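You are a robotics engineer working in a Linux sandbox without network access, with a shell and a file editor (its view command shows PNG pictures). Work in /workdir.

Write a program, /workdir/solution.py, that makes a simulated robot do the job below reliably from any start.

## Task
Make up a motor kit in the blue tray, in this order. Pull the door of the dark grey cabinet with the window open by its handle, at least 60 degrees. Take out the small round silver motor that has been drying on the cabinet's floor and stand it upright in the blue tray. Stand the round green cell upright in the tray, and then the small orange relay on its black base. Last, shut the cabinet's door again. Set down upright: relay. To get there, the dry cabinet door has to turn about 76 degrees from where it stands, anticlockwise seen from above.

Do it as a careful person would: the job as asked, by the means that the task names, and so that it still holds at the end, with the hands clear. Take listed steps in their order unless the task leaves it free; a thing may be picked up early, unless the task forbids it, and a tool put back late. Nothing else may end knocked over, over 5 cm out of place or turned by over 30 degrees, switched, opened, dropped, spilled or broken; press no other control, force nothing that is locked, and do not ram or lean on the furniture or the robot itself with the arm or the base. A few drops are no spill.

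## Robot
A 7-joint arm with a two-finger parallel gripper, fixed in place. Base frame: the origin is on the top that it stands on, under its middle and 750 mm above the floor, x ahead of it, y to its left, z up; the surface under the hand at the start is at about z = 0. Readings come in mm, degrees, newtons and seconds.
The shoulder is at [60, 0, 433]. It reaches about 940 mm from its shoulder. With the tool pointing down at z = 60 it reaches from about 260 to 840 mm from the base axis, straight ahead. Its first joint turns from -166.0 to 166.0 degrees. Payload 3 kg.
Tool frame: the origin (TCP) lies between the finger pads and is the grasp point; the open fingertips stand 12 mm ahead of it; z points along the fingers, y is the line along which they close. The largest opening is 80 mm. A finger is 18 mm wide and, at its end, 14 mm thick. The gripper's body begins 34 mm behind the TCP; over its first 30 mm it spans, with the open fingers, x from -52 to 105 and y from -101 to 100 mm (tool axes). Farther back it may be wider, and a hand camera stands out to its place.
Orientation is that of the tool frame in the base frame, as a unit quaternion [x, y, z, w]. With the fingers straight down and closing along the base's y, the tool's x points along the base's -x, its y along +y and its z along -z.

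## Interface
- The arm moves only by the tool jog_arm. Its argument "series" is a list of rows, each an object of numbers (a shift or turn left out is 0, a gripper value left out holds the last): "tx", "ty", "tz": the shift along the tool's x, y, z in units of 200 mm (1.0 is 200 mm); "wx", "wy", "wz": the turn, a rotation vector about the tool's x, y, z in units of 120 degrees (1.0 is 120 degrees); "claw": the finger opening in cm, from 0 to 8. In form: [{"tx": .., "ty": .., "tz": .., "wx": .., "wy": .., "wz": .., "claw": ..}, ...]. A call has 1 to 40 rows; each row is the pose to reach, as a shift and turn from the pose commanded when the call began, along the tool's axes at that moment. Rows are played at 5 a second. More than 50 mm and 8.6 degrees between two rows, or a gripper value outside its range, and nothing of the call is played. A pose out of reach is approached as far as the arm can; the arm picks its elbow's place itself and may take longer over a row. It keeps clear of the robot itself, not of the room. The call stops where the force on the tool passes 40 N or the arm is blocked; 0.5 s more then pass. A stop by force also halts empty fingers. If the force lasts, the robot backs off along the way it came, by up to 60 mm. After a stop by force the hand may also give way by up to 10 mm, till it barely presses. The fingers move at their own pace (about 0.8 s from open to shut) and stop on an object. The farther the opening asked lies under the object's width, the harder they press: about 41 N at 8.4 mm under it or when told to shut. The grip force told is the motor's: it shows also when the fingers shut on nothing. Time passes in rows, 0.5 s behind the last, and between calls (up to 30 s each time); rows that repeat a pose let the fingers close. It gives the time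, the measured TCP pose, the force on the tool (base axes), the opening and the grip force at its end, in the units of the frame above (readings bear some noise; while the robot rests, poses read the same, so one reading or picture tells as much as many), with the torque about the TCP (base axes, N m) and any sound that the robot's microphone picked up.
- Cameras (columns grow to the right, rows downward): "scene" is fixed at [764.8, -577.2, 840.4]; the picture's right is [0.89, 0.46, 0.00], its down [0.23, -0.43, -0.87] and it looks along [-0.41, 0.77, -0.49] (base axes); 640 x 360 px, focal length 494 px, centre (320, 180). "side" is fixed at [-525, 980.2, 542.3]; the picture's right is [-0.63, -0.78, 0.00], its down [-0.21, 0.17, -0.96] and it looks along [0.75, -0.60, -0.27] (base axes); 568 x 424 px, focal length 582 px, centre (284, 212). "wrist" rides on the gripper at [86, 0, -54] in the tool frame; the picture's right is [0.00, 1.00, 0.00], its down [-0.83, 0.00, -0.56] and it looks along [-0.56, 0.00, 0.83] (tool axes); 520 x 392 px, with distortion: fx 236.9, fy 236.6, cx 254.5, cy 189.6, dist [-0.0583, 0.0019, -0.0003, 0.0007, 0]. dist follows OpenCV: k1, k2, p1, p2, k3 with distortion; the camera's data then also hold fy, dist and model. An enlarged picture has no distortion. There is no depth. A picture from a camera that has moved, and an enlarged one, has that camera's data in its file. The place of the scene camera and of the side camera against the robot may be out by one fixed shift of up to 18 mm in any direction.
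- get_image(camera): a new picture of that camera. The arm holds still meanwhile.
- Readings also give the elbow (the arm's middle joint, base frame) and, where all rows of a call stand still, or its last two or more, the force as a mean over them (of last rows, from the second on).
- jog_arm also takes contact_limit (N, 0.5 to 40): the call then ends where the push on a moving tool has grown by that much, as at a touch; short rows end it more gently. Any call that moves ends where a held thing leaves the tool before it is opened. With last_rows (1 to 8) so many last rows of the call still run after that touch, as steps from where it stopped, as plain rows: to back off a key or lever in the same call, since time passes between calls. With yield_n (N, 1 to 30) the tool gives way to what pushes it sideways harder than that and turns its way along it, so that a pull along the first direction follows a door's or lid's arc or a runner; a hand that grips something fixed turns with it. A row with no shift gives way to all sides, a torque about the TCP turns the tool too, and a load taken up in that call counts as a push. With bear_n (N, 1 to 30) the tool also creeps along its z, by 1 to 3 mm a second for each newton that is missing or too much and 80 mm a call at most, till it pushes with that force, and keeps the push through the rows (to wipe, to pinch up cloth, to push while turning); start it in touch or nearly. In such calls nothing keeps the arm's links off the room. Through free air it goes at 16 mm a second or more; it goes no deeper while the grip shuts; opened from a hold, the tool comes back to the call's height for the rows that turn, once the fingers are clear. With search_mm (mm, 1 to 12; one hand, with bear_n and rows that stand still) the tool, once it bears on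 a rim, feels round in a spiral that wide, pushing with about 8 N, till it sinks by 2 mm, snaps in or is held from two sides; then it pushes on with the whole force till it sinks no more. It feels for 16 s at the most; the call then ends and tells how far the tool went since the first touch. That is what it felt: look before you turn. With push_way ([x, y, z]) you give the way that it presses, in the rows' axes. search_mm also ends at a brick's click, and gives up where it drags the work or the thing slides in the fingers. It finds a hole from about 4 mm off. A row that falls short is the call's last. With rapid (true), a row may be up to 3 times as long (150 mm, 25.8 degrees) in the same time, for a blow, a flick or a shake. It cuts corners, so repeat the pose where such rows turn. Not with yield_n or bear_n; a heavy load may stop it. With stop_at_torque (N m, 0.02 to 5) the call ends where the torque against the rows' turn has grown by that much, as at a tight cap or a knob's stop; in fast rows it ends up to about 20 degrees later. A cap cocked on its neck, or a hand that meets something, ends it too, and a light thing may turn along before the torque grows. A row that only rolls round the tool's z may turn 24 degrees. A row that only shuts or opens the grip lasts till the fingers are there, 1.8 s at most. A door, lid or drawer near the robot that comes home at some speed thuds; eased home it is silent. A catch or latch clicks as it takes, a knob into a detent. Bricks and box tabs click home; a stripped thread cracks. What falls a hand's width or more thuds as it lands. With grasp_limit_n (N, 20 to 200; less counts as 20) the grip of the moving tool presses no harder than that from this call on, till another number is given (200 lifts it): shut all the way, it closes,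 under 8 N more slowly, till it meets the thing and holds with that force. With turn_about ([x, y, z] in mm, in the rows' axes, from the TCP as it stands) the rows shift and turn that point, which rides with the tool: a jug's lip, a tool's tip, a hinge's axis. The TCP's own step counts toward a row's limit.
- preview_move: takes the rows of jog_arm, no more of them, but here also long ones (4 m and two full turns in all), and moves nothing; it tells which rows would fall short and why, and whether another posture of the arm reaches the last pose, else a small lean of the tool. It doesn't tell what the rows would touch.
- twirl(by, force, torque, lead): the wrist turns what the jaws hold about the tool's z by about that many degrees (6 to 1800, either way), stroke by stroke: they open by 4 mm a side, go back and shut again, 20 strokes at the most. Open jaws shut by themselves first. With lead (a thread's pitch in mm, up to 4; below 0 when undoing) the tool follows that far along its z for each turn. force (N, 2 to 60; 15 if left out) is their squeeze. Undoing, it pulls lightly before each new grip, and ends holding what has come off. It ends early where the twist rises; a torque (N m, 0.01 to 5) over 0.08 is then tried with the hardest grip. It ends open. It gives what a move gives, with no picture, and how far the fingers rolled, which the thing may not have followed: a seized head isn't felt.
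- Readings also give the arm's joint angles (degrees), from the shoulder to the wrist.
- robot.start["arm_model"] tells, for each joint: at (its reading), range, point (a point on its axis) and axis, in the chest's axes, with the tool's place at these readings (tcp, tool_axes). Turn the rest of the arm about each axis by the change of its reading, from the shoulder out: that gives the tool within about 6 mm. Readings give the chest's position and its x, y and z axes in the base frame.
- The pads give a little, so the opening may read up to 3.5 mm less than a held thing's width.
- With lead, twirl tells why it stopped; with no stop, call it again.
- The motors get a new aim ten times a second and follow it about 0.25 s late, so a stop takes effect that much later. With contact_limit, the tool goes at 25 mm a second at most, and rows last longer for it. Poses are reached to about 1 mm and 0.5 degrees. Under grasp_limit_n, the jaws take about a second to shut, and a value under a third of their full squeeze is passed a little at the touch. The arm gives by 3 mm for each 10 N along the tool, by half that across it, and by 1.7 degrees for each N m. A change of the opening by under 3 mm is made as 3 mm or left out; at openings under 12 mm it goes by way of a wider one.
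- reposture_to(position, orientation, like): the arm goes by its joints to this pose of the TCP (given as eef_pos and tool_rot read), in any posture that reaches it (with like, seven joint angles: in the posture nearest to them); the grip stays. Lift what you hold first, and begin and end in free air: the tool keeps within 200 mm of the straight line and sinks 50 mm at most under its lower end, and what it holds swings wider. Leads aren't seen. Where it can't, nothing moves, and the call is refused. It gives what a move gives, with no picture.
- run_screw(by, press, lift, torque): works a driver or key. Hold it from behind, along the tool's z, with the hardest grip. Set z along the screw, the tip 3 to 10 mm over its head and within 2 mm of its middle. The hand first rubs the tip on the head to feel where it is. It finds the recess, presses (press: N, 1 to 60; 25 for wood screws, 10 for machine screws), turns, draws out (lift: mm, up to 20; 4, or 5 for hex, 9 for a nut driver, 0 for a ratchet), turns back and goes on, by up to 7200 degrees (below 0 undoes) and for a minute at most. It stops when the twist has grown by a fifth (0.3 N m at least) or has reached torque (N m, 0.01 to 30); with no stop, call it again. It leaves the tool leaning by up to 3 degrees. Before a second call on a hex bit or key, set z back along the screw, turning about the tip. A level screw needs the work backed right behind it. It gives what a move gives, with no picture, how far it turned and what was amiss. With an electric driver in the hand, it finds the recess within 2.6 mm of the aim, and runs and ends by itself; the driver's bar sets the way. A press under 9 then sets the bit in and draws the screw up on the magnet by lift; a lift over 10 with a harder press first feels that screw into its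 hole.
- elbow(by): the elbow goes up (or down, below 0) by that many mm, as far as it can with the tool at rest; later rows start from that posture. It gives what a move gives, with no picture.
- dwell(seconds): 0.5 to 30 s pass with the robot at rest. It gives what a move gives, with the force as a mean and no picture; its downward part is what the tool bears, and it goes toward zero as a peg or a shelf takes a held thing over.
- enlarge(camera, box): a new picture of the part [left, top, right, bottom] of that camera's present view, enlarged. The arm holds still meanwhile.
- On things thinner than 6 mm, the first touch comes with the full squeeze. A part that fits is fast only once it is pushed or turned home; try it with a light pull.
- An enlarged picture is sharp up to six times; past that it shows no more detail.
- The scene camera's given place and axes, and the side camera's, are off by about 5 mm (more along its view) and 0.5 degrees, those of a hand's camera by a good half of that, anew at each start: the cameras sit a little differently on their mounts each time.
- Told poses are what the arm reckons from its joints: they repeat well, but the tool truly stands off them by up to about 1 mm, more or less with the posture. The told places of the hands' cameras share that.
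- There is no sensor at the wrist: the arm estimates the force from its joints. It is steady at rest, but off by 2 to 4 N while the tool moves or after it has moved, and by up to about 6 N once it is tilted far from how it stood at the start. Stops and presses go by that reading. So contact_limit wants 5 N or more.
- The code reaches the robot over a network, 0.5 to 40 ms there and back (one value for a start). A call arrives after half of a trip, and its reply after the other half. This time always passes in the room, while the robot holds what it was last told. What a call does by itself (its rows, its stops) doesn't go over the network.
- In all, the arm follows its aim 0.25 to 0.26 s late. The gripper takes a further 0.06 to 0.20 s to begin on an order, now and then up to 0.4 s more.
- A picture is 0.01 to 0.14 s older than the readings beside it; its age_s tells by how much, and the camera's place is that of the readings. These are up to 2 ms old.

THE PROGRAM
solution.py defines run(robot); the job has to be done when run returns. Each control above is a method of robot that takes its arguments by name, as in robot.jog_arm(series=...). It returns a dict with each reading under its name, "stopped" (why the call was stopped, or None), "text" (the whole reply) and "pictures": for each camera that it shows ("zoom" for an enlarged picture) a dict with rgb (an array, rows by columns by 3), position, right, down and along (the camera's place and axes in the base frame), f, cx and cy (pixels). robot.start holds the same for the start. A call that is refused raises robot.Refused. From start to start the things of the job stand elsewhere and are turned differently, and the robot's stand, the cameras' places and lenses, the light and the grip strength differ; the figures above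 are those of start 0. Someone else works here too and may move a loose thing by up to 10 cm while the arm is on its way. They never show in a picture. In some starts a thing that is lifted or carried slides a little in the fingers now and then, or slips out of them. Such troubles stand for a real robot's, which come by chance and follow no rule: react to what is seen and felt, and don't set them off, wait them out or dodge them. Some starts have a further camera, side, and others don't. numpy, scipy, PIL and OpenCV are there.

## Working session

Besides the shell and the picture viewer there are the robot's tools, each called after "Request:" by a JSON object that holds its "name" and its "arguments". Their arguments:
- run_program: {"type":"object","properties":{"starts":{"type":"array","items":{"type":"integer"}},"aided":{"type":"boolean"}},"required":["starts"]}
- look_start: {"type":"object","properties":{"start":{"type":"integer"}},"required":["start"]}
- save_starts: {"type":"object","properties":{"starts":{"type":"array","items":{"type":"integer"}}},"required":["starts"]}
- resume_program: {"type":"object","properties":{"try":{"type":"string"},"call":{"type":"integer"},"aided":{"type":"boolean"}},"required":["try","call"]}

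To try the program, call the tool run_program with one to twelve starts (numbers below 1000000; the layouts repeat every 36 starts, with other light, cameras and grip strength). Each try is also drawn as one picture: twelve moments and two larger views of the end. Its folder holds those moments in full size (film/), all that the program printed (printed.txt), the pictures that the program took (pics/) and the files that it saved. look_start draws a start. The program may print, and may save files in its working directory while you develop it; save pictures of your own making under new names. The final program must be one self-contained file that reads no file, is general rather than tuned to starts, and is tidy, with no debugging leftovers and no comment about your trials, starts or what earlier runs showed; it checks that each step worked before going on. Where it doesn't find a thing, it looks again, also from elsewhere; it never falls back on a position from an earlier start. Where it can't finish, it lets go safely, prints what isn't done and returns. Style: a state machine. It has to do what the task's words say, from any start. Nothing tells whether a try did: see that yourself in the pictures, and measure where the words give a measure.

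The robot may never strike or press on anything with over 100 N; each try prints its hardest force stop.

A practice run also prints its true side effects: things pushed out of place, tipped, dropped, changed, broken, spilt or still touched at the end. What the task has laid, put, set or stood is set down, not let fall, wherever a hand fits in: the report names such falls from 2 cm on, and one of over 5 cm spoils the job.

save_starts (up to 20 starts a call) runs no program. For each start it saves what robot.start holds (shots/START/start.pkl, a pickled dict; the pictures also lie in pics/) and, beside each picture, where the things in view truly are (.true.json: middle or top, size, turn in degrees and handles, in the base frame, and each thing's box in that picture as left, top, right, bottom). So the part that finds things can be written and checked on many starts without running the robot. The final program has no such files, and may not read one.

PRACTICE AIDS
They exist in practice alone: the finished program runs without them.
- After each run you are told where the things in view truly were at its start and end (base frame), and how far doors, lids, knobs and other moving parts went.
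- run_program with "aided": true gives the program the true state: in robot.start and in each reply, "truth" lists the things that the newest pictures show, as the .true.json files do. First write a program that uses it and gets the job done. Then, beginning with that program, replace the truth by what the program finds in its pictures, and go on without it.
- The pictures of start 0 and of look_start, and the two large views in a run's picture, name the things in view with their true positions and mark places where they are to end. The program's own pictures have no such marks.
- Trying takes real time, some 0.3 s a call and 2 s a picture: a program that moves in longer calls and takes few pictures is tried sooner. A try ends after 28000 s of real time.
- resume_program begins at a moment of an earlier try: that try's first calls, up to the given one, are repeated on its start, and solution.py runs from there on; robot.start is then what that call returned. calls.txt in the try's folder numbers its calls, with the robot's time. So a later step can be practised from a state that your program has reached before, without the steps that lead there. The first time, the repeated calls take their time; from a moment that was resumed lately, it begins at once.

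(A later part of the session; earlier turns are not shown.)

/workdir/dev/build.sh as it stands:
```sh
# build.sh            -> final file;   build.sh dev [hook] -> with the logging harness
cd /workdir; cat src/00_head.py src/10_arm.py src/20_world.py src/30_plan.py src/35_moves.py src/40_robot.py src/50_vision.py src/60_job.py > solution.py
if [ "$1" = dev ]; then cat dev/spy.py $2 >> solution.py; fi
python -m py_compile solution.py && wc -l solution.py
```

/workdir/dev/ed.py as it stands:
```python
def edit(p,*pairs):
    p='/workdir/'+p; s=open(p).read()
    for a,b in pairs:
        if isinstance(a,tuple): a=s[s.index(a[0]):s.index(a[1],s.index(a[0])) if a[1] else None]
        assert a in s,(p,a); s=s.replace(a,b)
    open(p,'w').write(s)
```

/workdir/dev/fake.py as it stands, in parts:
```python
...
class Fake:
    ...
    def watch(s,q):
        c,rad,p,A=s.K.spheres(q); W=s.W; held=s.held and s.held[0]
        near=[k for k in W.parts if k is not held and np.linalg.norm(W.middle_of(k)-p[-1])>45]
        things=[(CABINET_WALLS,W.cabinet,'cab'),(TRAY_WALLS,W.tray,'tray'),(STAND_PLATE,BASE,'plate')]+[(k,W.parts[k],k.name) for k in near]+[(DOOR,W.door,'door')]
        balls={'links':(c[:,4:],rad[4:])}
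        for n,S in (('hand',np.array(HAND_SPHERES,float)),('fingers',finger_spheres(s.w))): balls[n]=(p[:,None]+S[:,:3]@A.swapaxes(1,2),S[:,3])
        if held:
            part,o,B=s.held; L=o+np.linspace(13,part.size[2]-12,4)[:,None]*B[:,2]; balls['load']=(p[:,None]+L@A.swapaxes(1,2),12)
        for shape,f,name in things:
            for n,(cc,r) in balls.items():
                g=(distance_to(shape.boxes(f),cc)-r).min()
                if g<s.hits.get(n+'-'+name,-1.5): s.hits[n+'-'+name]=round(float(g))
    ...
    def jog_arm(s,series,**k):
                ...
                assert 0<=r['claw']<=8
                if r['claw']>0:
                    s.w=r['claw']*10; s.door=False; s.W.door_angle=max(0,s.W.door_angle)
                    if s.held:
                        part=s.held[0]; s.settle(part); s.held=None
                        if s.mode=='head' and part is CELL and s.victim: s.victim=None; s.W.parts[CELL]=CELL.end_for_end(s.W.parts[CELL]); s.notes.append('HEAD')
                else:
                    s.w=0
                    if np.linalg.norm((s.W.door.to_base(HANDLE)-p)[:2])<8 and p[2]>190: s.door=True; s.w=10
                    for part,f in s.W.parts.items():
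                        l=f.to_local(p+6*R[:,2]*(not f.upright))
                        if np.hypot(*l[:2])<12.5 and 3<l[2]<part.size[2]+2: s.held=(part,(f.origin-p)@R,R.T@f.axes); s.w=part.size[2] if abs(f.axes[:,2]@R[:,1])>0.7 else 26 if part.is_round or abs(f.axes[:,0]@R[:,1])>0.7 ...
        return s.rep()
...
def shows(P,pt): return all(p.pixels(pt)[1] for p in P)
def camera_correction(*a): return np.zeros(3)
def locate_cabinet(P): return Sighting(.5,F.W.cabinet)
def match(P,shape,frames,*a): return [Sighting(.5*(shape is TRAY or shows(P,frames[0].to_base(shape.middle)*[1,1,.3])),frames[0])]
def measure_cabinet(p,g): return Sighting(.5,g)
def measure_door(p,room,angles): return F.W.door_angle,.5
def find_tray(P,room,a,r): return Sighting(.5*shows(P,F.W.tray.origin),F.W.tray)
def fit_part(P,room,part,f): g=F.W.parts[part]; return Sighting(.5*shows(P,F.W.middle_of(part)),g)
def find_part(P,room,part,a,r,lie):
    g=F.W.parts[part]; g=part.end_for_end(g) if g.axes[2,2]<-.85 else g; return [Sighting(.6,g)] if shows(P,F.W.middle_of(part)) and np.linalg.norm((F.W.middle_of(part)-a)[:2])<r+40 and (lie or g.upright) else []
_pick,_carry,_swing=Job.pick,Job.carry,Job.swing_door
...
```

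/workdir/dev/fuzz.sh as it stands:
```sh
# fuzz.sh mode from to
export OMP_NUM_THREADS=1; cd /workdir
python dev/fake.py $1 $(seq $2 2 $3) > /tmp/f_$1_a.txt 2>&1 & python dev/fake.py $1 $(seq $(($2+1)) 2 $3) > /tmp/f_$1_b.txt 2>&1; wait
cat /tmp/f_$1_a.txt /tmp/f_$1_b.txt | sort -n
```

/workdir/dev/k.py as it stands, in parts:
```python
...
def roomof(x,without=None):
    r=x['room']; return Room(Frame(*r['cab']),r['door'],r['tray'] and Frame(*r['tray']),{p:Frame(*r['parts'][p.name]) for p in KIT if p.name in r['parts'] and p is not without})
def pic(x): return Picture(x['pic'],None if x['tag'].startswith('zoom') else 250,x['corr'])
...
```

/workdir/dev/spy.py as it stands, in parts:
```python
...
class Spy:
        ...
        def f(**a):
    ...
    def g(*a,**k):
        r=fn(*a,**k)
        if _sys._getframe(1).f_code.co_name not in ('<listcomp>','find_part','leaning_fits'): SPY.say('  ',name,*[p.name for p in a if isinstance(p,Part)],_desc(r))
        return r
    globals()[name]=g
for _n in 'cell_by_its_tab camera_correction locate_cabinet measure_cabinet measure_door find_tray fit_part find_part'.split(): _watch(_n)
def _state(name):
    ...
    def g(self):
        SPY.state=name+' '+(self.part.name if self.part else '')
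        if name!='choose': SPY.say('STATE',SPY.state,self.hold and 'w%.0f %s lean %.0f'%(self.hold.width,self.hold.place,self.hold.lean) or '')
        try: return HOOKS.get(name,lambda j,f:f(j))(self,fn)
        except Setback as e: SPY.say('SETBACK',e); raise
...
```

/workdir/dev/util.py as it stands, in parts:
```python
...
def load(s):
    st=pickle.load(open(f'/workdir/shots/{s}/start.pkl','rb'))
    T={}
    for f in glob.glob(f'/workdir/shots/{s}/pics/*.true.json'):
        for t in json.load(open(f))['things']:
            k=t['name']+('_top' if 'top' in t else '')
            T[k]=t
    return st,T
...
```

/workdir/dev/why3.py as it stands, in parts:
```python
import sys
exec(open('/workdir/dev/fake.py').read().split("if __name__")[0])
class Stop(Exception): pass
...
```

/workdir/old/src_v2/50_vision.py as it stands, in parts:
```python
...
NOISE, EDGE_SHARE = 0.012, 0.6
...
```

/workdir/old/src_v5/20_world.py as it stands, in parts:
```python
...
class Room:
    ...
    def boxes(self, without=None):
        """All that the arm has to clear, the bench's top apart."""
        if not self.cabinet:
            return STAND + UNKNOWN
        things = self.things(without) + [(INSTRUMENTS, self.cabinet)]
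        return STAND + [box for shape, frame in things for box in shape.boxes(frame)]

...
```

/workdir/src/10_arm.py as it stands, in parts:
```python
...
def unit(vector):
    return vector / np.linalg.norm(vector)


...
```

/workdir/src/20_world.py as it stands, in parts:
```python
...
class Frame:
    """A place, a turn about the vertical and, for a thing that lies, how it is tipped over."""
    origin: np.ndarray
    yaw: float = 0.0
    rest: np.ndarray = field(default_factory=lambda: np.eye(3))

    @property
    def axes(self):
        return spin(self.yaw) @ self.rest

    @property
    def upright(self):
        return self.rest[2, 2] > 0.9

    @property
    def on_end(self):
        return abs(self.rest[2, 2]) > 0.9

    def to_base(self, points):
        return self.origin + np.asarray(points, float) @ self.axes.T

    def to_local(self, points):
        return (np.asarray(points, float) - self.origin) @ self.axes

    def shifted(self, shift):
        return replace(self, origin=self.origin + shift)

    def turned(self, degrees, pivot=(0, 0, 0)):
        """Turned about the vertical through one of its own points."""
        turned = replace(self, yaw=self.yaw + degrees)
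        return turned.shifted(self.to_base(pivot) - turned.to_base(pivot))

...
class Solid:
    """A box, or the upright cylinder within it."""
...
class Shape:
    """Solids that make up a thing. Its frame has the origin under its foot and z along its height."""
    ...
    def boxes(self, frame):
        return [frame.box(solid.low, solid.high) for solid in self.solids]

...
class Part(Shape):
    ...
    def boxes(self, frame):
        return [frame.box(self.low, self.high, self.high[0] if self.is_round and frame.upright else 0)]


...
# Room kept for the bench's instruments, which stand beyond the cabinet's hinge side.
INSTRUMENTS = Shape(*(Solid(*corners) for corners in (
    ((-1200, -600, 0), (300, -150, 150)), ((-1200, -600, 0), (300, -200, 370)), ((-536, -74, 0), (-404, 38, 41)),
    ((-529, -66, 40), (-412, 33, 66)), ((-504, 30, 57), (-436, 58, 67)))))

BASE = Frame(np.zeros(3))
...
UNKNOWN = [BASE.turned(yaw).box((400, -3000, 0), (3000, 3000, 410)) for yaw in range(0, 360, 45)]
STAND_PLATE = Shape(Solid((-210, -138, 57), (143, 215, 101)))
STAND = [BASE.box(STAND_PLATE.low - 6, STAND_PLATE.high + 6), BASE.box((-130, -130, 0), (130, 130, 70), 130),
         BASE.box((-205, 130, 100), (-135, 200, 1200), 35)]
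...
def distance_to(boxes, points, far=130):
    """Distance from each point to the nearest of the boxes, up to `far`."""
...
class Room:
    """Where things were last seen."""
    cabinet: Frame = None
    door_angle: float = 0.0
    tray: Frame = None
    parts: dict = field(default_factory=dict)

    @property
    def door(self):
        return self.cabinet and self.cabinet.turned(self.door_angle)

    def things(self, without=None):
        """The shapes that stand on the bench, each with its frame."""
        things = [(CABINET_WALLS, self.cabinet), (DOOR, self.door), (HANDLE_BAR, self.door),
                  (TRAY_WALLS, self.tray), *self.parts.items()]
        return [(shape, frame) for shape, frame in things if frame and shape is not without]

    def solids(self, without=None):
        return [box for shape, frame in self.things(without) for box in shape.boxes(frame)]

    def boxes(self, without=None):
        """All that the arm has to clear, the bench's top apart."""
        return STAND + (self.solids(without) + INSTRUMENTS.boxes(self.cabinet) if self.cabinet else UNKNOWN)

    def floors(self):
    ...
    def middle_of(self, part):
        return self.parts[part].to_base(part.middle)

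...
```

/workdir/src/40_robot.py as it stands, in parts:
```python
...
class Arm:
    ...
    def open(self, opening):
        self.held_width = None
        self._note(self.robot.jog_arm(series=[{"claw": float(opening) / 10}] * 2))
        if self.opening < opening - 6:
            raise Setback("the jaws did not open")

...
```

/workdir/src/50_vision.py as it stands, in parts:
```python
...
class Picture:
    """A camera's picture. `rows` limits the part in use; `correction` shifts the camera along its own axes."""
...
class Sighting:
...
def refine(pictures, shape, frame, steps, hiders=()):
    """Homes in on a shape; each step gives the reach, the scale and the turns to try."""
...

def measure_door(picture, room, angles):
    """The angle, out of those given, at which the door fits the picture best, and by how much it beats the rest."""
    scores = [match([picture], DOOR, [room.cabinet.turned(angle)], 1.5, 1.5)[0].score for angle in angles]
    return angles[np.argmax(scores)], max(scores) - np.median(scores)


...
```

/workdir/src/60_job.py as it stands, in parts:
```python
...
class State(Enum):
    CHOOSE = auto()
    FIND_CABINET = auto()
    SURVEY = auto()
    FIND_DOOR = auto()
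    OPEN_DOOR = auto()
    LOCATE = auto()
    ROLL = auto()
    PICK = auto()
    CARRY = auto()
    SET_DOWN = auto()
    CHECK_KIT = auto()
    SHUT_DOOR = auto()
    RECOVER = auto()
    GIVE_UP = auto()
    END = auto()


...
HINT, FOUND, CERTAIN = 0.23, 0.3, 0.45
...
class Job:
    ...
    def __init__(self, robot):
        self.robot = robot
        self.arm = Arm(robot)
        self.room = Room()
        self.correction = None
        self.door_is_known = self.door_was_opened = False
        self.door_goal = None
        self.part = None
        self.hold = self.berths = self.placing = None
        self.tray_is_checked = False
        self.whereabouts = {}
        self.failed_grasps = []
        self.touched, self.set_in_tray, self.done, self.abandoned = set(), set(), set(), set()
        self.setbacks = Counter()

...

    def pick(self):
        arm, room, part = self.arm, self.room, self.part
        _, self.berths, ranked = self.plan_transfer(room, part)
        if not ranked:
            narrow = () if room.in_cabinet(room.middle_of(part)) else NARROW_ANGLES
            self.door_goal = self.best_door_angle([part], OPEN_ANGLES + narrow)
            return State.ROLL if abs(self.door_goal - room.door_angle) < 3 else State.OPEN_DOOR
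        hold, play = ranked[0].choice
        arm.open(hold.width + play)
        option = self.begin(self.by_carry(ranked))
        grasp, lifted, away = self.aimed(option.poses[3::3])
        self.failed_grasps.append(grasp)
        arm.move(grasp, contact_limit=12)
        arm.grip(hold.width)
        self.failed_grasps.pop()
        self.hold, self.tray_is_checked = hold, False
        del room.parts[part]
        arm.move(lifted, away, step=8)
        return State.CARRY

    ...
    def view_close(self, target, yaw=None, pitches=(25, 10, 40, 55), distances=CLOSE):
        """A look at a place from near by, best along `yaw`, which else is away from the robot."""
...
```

```bash
cd /workdir; python - <<'EOF'
exec(open('dev/ed.py').read())
edit('src/20_world.py',
("""INSTRUMENTS = Shape(*(Solid(*corners) for corners in (
    ((-1200, -600, 0), (300, -150, 150)), ((-1200, -600, 0), (300, -200, 370)), ((-536, -74, 0), (-404, 38, 41)),
    ((-529, -66, 40), (-412, 33, 66)), ((-504, 30, 57), (-436, 58, 67)))))
""","""INSTRUMENTS = Shape(Solid((-1200, -600, 0), (300, -150, 150)), Solid((-1200, -600, 0), (300, -200, 370)))
# The test jig's base, its lid and the lid's handle.
JIG = Shape(Solid((-65, -55, 0), (65, 55, 40), "dark"), Solid((-56, -45, 40), (56, 45, 64)),
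            *(Solid((left, back, 58), (right, 74, 66), "black")
              for left, right, back in ((-33, 33, 67), (-33, -26, 43), (26, 33, 43))))
"""),
('''    """Where things were last seen."""
''','''    """Where things were last seen. The jig's place is kept in the cabinet's frame."""
'''),
("""    parts: dict = field(default_factory=dict)

""","""    parts: dict = field(default_factory=dict)
    jig_place: tuple = (-470, -17, 0)

"""),
("""    def things(self, without=None):
""","""    @property
    def jig(self):
        return Frame(self.cabinet.to_base(self.jig_place), self.cabinet.yaw)

    def things(self, without=None):
"""),
("""        return STAND + (self.solids(without) + INSTRUMENTS.boxes(self.cabinet) if self.cabinet else UNKNOWN)
""","""        if not self.cabinet:
            return STAND + UNKNOWN
        return STAND + self.solids(without) + INSTRUMENTS.boxes(self.cabinet) + JIG.boxes(self.jig)
"""))
edit('src/50_vision.py',
("""def measure_door(picture""","""def measure_jig(picture, guess):
    return refine([picture], JIG, guess, ((20, 2, (0,)), (3, 1, (0,))))


def measure_door(picture"""))
edit('src/60_job.py',
("""    LOCATE = auto()
""","""    LOCATE = auto()
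    FIND_JIG = auto()
"""),
("""        self.tray_is_checked = False
        self.whereabouts""","""        self.tray_is_checked = self.jig_is_checked = False
        self.whereabouts"""),
("""    def pick(self):
        arm, room, part = self.arm, self.room, self.part
""","""    def find_jig(self):
        \"\"\"Measures the test jig, as the cabinet gives its place too roughly for a grasp close beside it.\"\"\"
        room = self.room
        self.jig_is_checked = True
        seen = measure_jig(self.view_close(room.jig.to_base((0, 40, 50)), pitches=(10, 25, 40)), room.jig)
        if seen.score > FOUND:
            room.jig_place = room.cabinet.to_local(seen.frame.origin)
        return State.PICK

    def pick(self):
        arm, room, part = self.arm, self.room, self.part
        if not self.jig_is_checked and distance_to(JIG.boxes(room.jig), [room.middle_of(part)])[0] < 65:
            return State.FIND_JIG
"""))
edit('dev/spy.py',("measure_cabinet measure_door","measure_cabinet measure_jig measure_door"))
edit('dev/fake.py',
("def locate_cabinet(P): return Sighting(.5,F.W.cabinet)","NOISE=float(os.environ.get('NOISE',0))\ndef noisy(f,mm,deg,pivot=(0,0,0)): return f.turned(NOISE*deg*F.rng.normal(),pivot).shifted(NOISE*mm*F.rng.normal(size=3)*[1,1,0])\ndef locate_cabinet(P): return Sighting(.5,F.W.cabinet)\ndef measure_jig(p,g): F.notes.append('JIG'); return Sighting(.5*shows([p],F.W.jig.origin),noisy(F.W.jig,1.6,0))"),
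("def measure_cabinet(p,g): return Sighting(.5,g)","def measure_cabinet(p,g): g=noisy(g,1.8,.45,(0,180,0)); F.notes.append('cab%s'%(F.W.cabinet.to_local(g.to_base((-470,50,0)))-[-470,50,0])[:2].round()); return Sighting(.5,g)"),
("return Sighting(.5*shows(P,F.W.tray.origin),F.W.tray)","return Sighting(.5*shows(P,F.W.tray.origin),noisy(F.W.tray,1,.6))"),
("return [Sighting(.6,g)] if","return [Sighting(.6,noisy(g,1.1,1.5,part.middle))] if"),
("(STAND_PLATE,BASE,'plate')]","(STAND_PLATE,BASE,'plate'),(JIG,W.jig,'jig')]"),
("<8 and p[2]>190","<12 and p[2]>190"))
EOF
sh dev/build.sh; cat > /tmp/e.py <<'EOF'
exec(open('/workdir/dev/k.py').read())
np.set_printoptions(suppress=True,precision=2,linewidth=200)
L=[l for l in pickle.load(open('/tmp/jig.pkl','rb')) if l[0]<360]; E=[]
for d,x,jig in L:
    p=pic(x); s=measure_jig(p,roomof(x).jig); ang=np.degrees(np.arccos(unit(p.eye-jig.to_base((0,40,50)))[2]))
    E.append([ang,s.score,*jig.to_local(s.frame.origin)[:2]])
E=np.array(E)
for m in (E[:,0]<30,E[:,0]>=30): print(m.sum(),'mean',E[m].mean(0),'sd',E[m].std(0),'min',E[m].min(0),'max',E[m].max(0))
import json; from PIL import Image
def P(n):
    d=json.load(open(f'/workdir/runs/024_start4999/pics/{n}.json')); d['rgb']=np.array(Image.open(f'/workdir/runs/024_start4999/pics/{n}.png').convert('RGB')); return d
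room=Room(Frame(np.array([316.4,-627.2,0]),-45.73),76)
for n in ('068_wrist','071_wrist','077_wrist','082_wrist'):
    s=measure_jig(Picture(P(n),250,(1,.8,-4.4)),room.jig); print(n,'%.2f'%s.score,s.frame.origin,'true 42-70.7=(-28,-311); cell in jig frame',s.frame.to_local([38.5,-246.6,0]))
EOF
OMP_NUM_THREADS=1 python /tmp/e.py
```

```text
1904 solution.py
19 mean [20.8   0.51  0.03 -0.99] sd [1.95 0.02 1.07 0.94] min [17.39  0.45 -2.45 -2.31] max [26.84  0.55  3.16  1.63]
19 mean [38.33  0.45 -2.21 -0.14] sd [8.52 0.04 4.01 2.84] min [ 30.13   0.39 -10.9   -4.34] max [61.17  0.51  1.52  7.57]
068_wrist 0.39 [ -29.35 -311.02    0.  ] true 42-70.7=(-28,-311); cell in jig frame [ 1.24 93.55  0.  ]
071_wrist 0.44 [ -30.85 -309.52    0.  ] true 42-70.7=(-28,-311); cell in jig frame [ 3.36 93.58  0.  ]
077_wrist 0.43 [ -28.85 -311.02    0.  ] true 42-70.7=(-28,-311); cell in jig frame [ 0.89 93.2   0.  ]
082_wrist 0.44 [ -30.35 -307.02    0.  ] true 42-70.7=(-28,-311); cell in jig frame [ 4.8  91.48  0.  ]
```

```bash
cd /workdir; NOISE=1.5 sh dev/fuzz.sh plain 36 71 > /tmp/mc1.txt 2>&1
```

```text
Still running in the background as job /tmp/bash_jobs.1000/cdf4559f101c (pid 6335).
```

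```bash
cut -c1-330 /tmp/mc1.txt
```

```text
36 ok 25s 98 hops 0/0 | cab[-1.  2.] | door76 | m(27,24,29) 25 z50 | c(26,31,19) 17 z50 | r(26,20,10) 23 z53 | door0  
37 ok 23s 106 hops 0/0 | cab[-2.  6.] | door76 | m(27,24,29) 23 z49 | c(26,31,19) 18 z53 | r(16,20,0) 21 z62 | door0  
38 ok 25s 103 hops 0/0 | cab[2. 0.] | door76 | m(27,24,29) 23 z51 | c(26,31,19) 33 z56 | r(16,20,10) 24 z55 | door0  
39 ok 23s 105 hops 0/0 | cab[-1. -4.] | door76 | m(27,24,29) 29 z48 | c(26,31,19) 29 z49 | r(16,20,10) 29 z65 | door0  
40 ok 28s 105 hops 0/0 | cab[-4.  8.] | door76 | m(27,24,29) 23 z49 | c(26,31,19) 23 z49 | r(26,20,0) 24 z49 | door0  
41 ok 26s 104 hops 0/0 | cab[ 0. -0.] | door76 | m(27,24,29) 24 z49 | c(26,31,50) 29 z58 | r(16,20,0) 25 z50 | door0  
42 ok 27s 98 hops 0/0 | cab[2. 6.] | door76 | m(27,24,29) 20 z49 | c(26,31,19) 24 z50 | r(16,20,0) 14 z50 | door0  
43 ok 23s 99 hops 0/0 | cab[-2. -4.] | door76 | m(27,29,29) 18 z48 | c(26,31,19) 32 z55 | r(16,20,0) 13 z61 | door0  
44 ok 26s 104 hops 0/0 | cab[1. 3.] | door76 | m(27,24,29) 21 z51 | c(26,31,19) 24 z48 | r(16,20,10) 29 z62 | door0  
45 ok 33s 109 hops 0/0 | cab[1. 5.] | door76 | m(27,24,29) 17 z50 | JIG | c(26,31,19) 20 z48 | r(16,20,0) 25 z57 | door0  
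46 ok 26s 103 hops 0/0 | cab[ 3. -5.] | door76 | m(27,24,29) 19 z51 | c(26,31,19) 18 z48 | r(16,20,10) 11 z49 | door0  
47 ok 20s 111 hops 6/103 | cab[-5. -6.] | door76 | m(27,24,29) 23 z50 | c(26,31,19) 16 z51 | r(16,20,10) 5 z-1 | door0  
48 ok 25s 105 hops 0/0 | cab[-0. -4.] | door76 | m(27,24,29) 15 z51 | c(26,31,19) 14 z51 | r(16,20,0) 33 z55 | door0  
49 ok 23s 101 hops 0/0 | cab[  6. -10.] | door76 | m(27,24,29) 18 z51 | c(26,31,19) 17 z48 | r(16,20,0) 27 z49 | door0  
50 ok 26s 106 hops 0/0 | cab[ 1. -1.] | door76 | m(27,24,29) 16 z51 | c(26,31,19) 24 z48 | r(16,20,0) 30 z54 | door0  
51 ok 60s 122 hops 0/0 | cab[-3.  6.] | door84 | m(27,24,29) 29 z76 | JIG | c(26,31,19) 25 z56 | r(16,20,10) 34 z50 | door0  
52 ok 40s 122 hops 13/161 | cab[ 0. -2.] | door68 | m(27,24,29) 19 z51 | JIG | c(26,31,19) 10 z-1 | r(16,20,10) 28 z49 | door0  
53 ok 32s 124 hops 20/172 | cab[2. 4.] | door76 | m(27,24,29) 21 z49 | c(26,31,19) 10 z-1 | r(16,20,0) 12 z49 | door0  
54 ok 26s 92 hops 0/0 | cab[5. 2.] | door84 | m(27,24,29) 22 z61 | c(26,31,19) 18 z49 | r(16,20,0) 18 z51 | door0  
55 ok 21s 102 hops 0/0 | cab[-8. 19.] | door76 | m(27,24,40) 11 z51 | c(26,31,19) 17 z48 | r(16,20,0) 20 z56 | door0  
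56 ok 26s 96 hops 0/0 | cab[2. 3.] | door76 | m(27,24,29) 18 z49 | c(26,31,19) 20 z52 | r(16,20,10) 15 z50 | door0  
57 ok 20s 104 hops 0/0 | cab[5. 1.] | door76 | m(27,24,29) 18 z49 | c(26,31,19) 21 z48 | r(16,20,0) 26 z57 | door0  
58 ok 22s 107 hops 0/0 | cab[-6. -4.] | door76 | m(27,24,29) 15 z52 | c(26,31,19) 28 z48 | r(16,20,10) 27 z56 | door0  
59 ok 52s 136 hops 22/477 | cab[  6. -13.] | door68 | m(27,24,29) 20 z51 | c(26,31,29) 10 z-1 | r(16,20,19) 4 z-1 | door0  
60 ok 66s 117 hops 0/0 | cab[ 2. -1.] | door88 | m(27,24,29) 25 z50 | JIG | c(26,36,59) 28 z53 | r(16,20,0) 14 z50 | door0 {'pick: there is no free way for the arm': 1} 
61 ok 23s 107 hops 0/0 | cab[-1. -5.] | door76 | m(27,24,29) 16 z50 | c(26,31,19) 29 z48 | r(16,20,0) 21 z48 | door0  
62 ok 26s 104 hops 0/0 | cab[-4.  8.] | door76 | m(27,24,29) 16 z49 | c(26,31,19) 17 z48 | r(16,20,0) 17 z57 | door0  
63 ok 25s 112 hops 0/0 | cab[ -1. -13.] | door76 | m(27,24,29) 32 z76 | c(26,31,19) 15 z51 | r(16,20,10) 20 z49 | door0  
64 ok 36s 103 hops 0/0 | cab[-2.  5.] | door84 | m(27,24,29) 17 z48 | c(26,36,29) 25 z53 | r(16,20,0) 14 z49 | door0  
65 ok 22s 101 hops 0/0 | cab[-0. -6.] | door76 | m(27,24,29) 17 z51 | c(26,31,19) 24 z61 | r(16,20,0) 29 z48 | door0  
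66 ok 24s 100 hops 0/0 | cab[-4.  2.] | door76 | m(27,24,29) 14 z49 | c(26,31,19) 18 z48 | r(16,20,0) 12 z51 | door0  
67 ok 107s 128 hops 18/531 | cab[ 1. -1.] | door76 | m(27,24,29) 21 z50 | JIG | c(26,31,10) 11 z-1 | r(16,20,0) 20 z64 | door0 {'carry: there is no free way for the arm': 1} 
68 ok 22s 102 hops 0/0 | cab[ 3. -6.] | door76 | m(27,24,29) 17 z52 | c(26,31,19) 15 z48 | r(16,20,0) 18 z48 | door0  
69 ok 31s 97 hops 0/0 | cab[ 8. -5.] | door76 | m(27,24,29) 22 z49 | c(26,31,40) 18 z49 | r(16,20,10) 18 z49 | door0  
70 ok 34s 117 hops 0/0 | cab[-1.  3.] | door76 | m(27,24,40) 19 z49 | JIG | c(26,31,50) 21 z48 | r(16,20,10) 17 z56 | door0  
71 ok 23s 103 hops 0/0 | cab[ 1. -3.] | door76 | m(27,24,29) 18 z48 | c(26,31,19) 15 z50 | r(16,20,0) 17 z49 | door0  
```

```bash
cd /workdir; cat > dev/many.sh <<'EOF'
# many.sh mode start... : toy runs on two cores
export OMP_NUM_THREADS=1; cd /workdir; m=$1; shift
printf '%s\n' "$@" | xargs -P2 -n1 python dev/fake.py $m 2>&1 | sort -n
EOF
NOISE=1.2 sh dev/many.sh plain $(python -c "print(*[36*k+l for l in (31,24,23) for k in range(2,8)])") > /tmp/mc2.txt; cut -c1-360 /tmp/mc2.txt
```

```text
95 ok 55s 119 hops 14/511 | cab[ 3. -2.] | door68 | m(27,24,29) 19 z51 | c(26,31,19) 11 z-1 | r(16,20,0) 16 z49 | door0  
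96 ok 50s 116 hops 0/0 | cab[  0. -10.] | door88 | m(27,24,29) 22 z50 | JIG | c(26,31,50) 28 z51 | r(16,20,0) 15 z50 | door0  
103 ok 55s 111 hops 0/0 | cab[1. 5.] | door76 | m(27,24,29) 21 z50 | JIG | c(26,31,10) 49 z56 | r(16,20,0) 18 z64 | door0  
131 ok 58s 124 hops 15/589 | cab[-0. -5.] | door68 | m(27,24,29) 28 z51 | c(26,31,19) 9 z-1 | r(16,20,0) 16 z49 | door0  
132 ok 48s 121 hops 0/0 | cab[-3. -1.] | door88 | m(27,29,29) 24 z49 | JIG | c(26,36,59) 29 z52 | r(16,20,0) 14 z50 | door0  
139 ok 72s 125 hops 18/536 | cab[-1.  5.] | door76 | m(27,24,29) 21 z50 | JIG | c(26,31,10) 10 z-1 | r(16,20,0) 16 z56 | door0  
167 ok 58s 122 hops 17/510 | cab[2. 2.] | door68 | m(27,29,29) 36 z76 | c(26,31,19) 10 z-1 | r(16,20,10) 24 z57 | door0  
168 ok 53s 118 hops 0/0 | cab[-0. -4.] | door88 | m(27,24,29) 26 z50 | JIG | c(26,31,50) 28 z56 | r(16,20,0) 13 z50 | door0  
175 ok 65s 116 hops 14/495 | cab[3. 1.] | door76 | m(27,24,29) 25 z50 | JIG | c(26,31,10) 9 z-1 | r(16,20,0) 16 z56 | door0  
203 ok 52s 125 hops 21/465 | cab[4. 3.] | door68 | m(27,24,29) 22 z51 | c(26,31,19) 10 z-1 | r(16,20,19) 5 z-1 | door0  
204 ok 52s 113 hops 0/0 | cab[5. 2.] | door88 | m(27,24,29) 27 z49 | JIG | c(26,36,59) 28 z55 | r(16,20,0) 14 z49 | door0  
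211 ok 70s 126 hops 16/513 | cab[-2. -1.] | door76 | m(27,24,29) 22 z50 | JIG | c(26,31,10) 9 z-1 | r(16,20,0) 20 z64 | door0  
239 ok 42s 134 hops 23/670 | cab[1. 8.] | door76 | m(27,24,29) 21 z51 | c(26,31,19) 11 z-1 | r(16,20,19) 9 z-1 | door0  
240 ok 44s 117 hops 0/0 | cab[ 2. -1.] | door88 | m(27,24,29) 25 z49 | JIG | c(26,36,59) 24 z50 | r(16,20,0) 15 z49 | door0  
247 ok 75s 123 hops 20/540 | cab[3. 5.] | door76 | m(27,24,29) 22 z50 | JIG | c(26,31,10) 10 z-1 | r(16,20,0) 15 z55 | door0  
275 ok 51s 120 hops 12/545 | cab[ 2. -7.] | door68 | m(27,24,29) 29 z51 | c(26,31,29) 12 z-1 | r(16,20,10) 28 z49 | door0  
276 ok 63s 121 hops 0/0 | cab[-2.  5.] | door88 | m(27,24,29) 27 z49 | JIG | c(26,36,59) 24 z50 | r(16,20,0) 15 z50 | door0  
283 ok 72s 122 hops 19/497 | cab[1. 4.] | door76 | m(27,24,29) 23 z50 | JIG | c(26,31,10) 9 z-1 | r(16,20,0) 19 z64 | door0  
```

```bash
cd /workdir; cat dev/ends.py; python dev/ends.py 024
```

```text
import sys,glob,cv2,numpy as np
ims=[]
for d in sorted(glob.glob('/workdir/runs/%s_start*'%sys.argv[1]),key=lambda d:int(d.split('start')[-1])):
    f=sorted(glob.glob(d+'/pics/*_wrist.png'))[-1]; im=cv2.imread(f)[20:270,90:430].copy()
    cv2.putText(im,d.split('start')[-1],(4,20),0,.7,(0,255,255),2); ims.append(im)
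while len(ims)%4: ims.append(ims[0]*0)
cv2.imwrite('/workdir/dev/a.png',np.vstack([np.hstack(ims[k:k+4]) for k in range(0,len(ims),4)]))
```

View /workdir/dev/a.png

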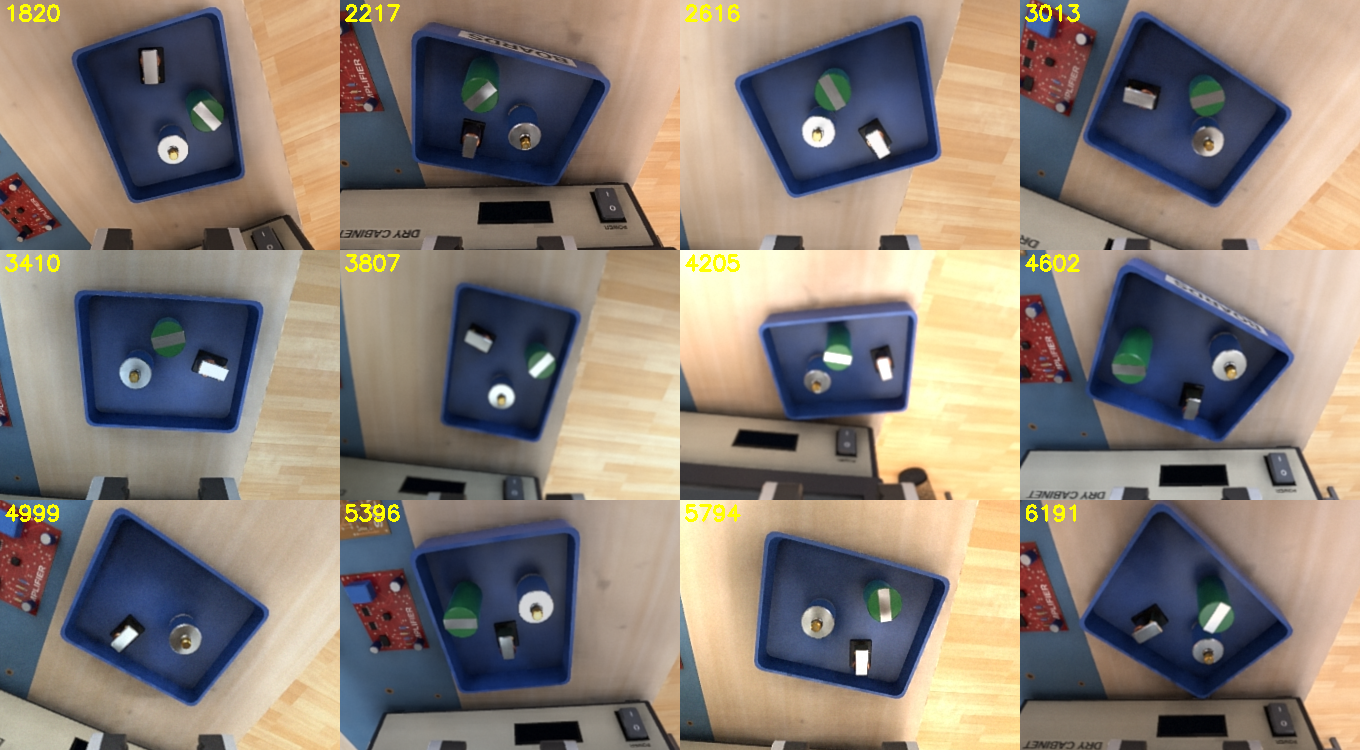

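```bash
cd /workdir; sh dev/build.sh; cp solution.py old/solution_025.py; grep -c SPY solution.py; awk 'length>120' solution.py | wc -l
```

```text
1904 solution.py
0
0
```

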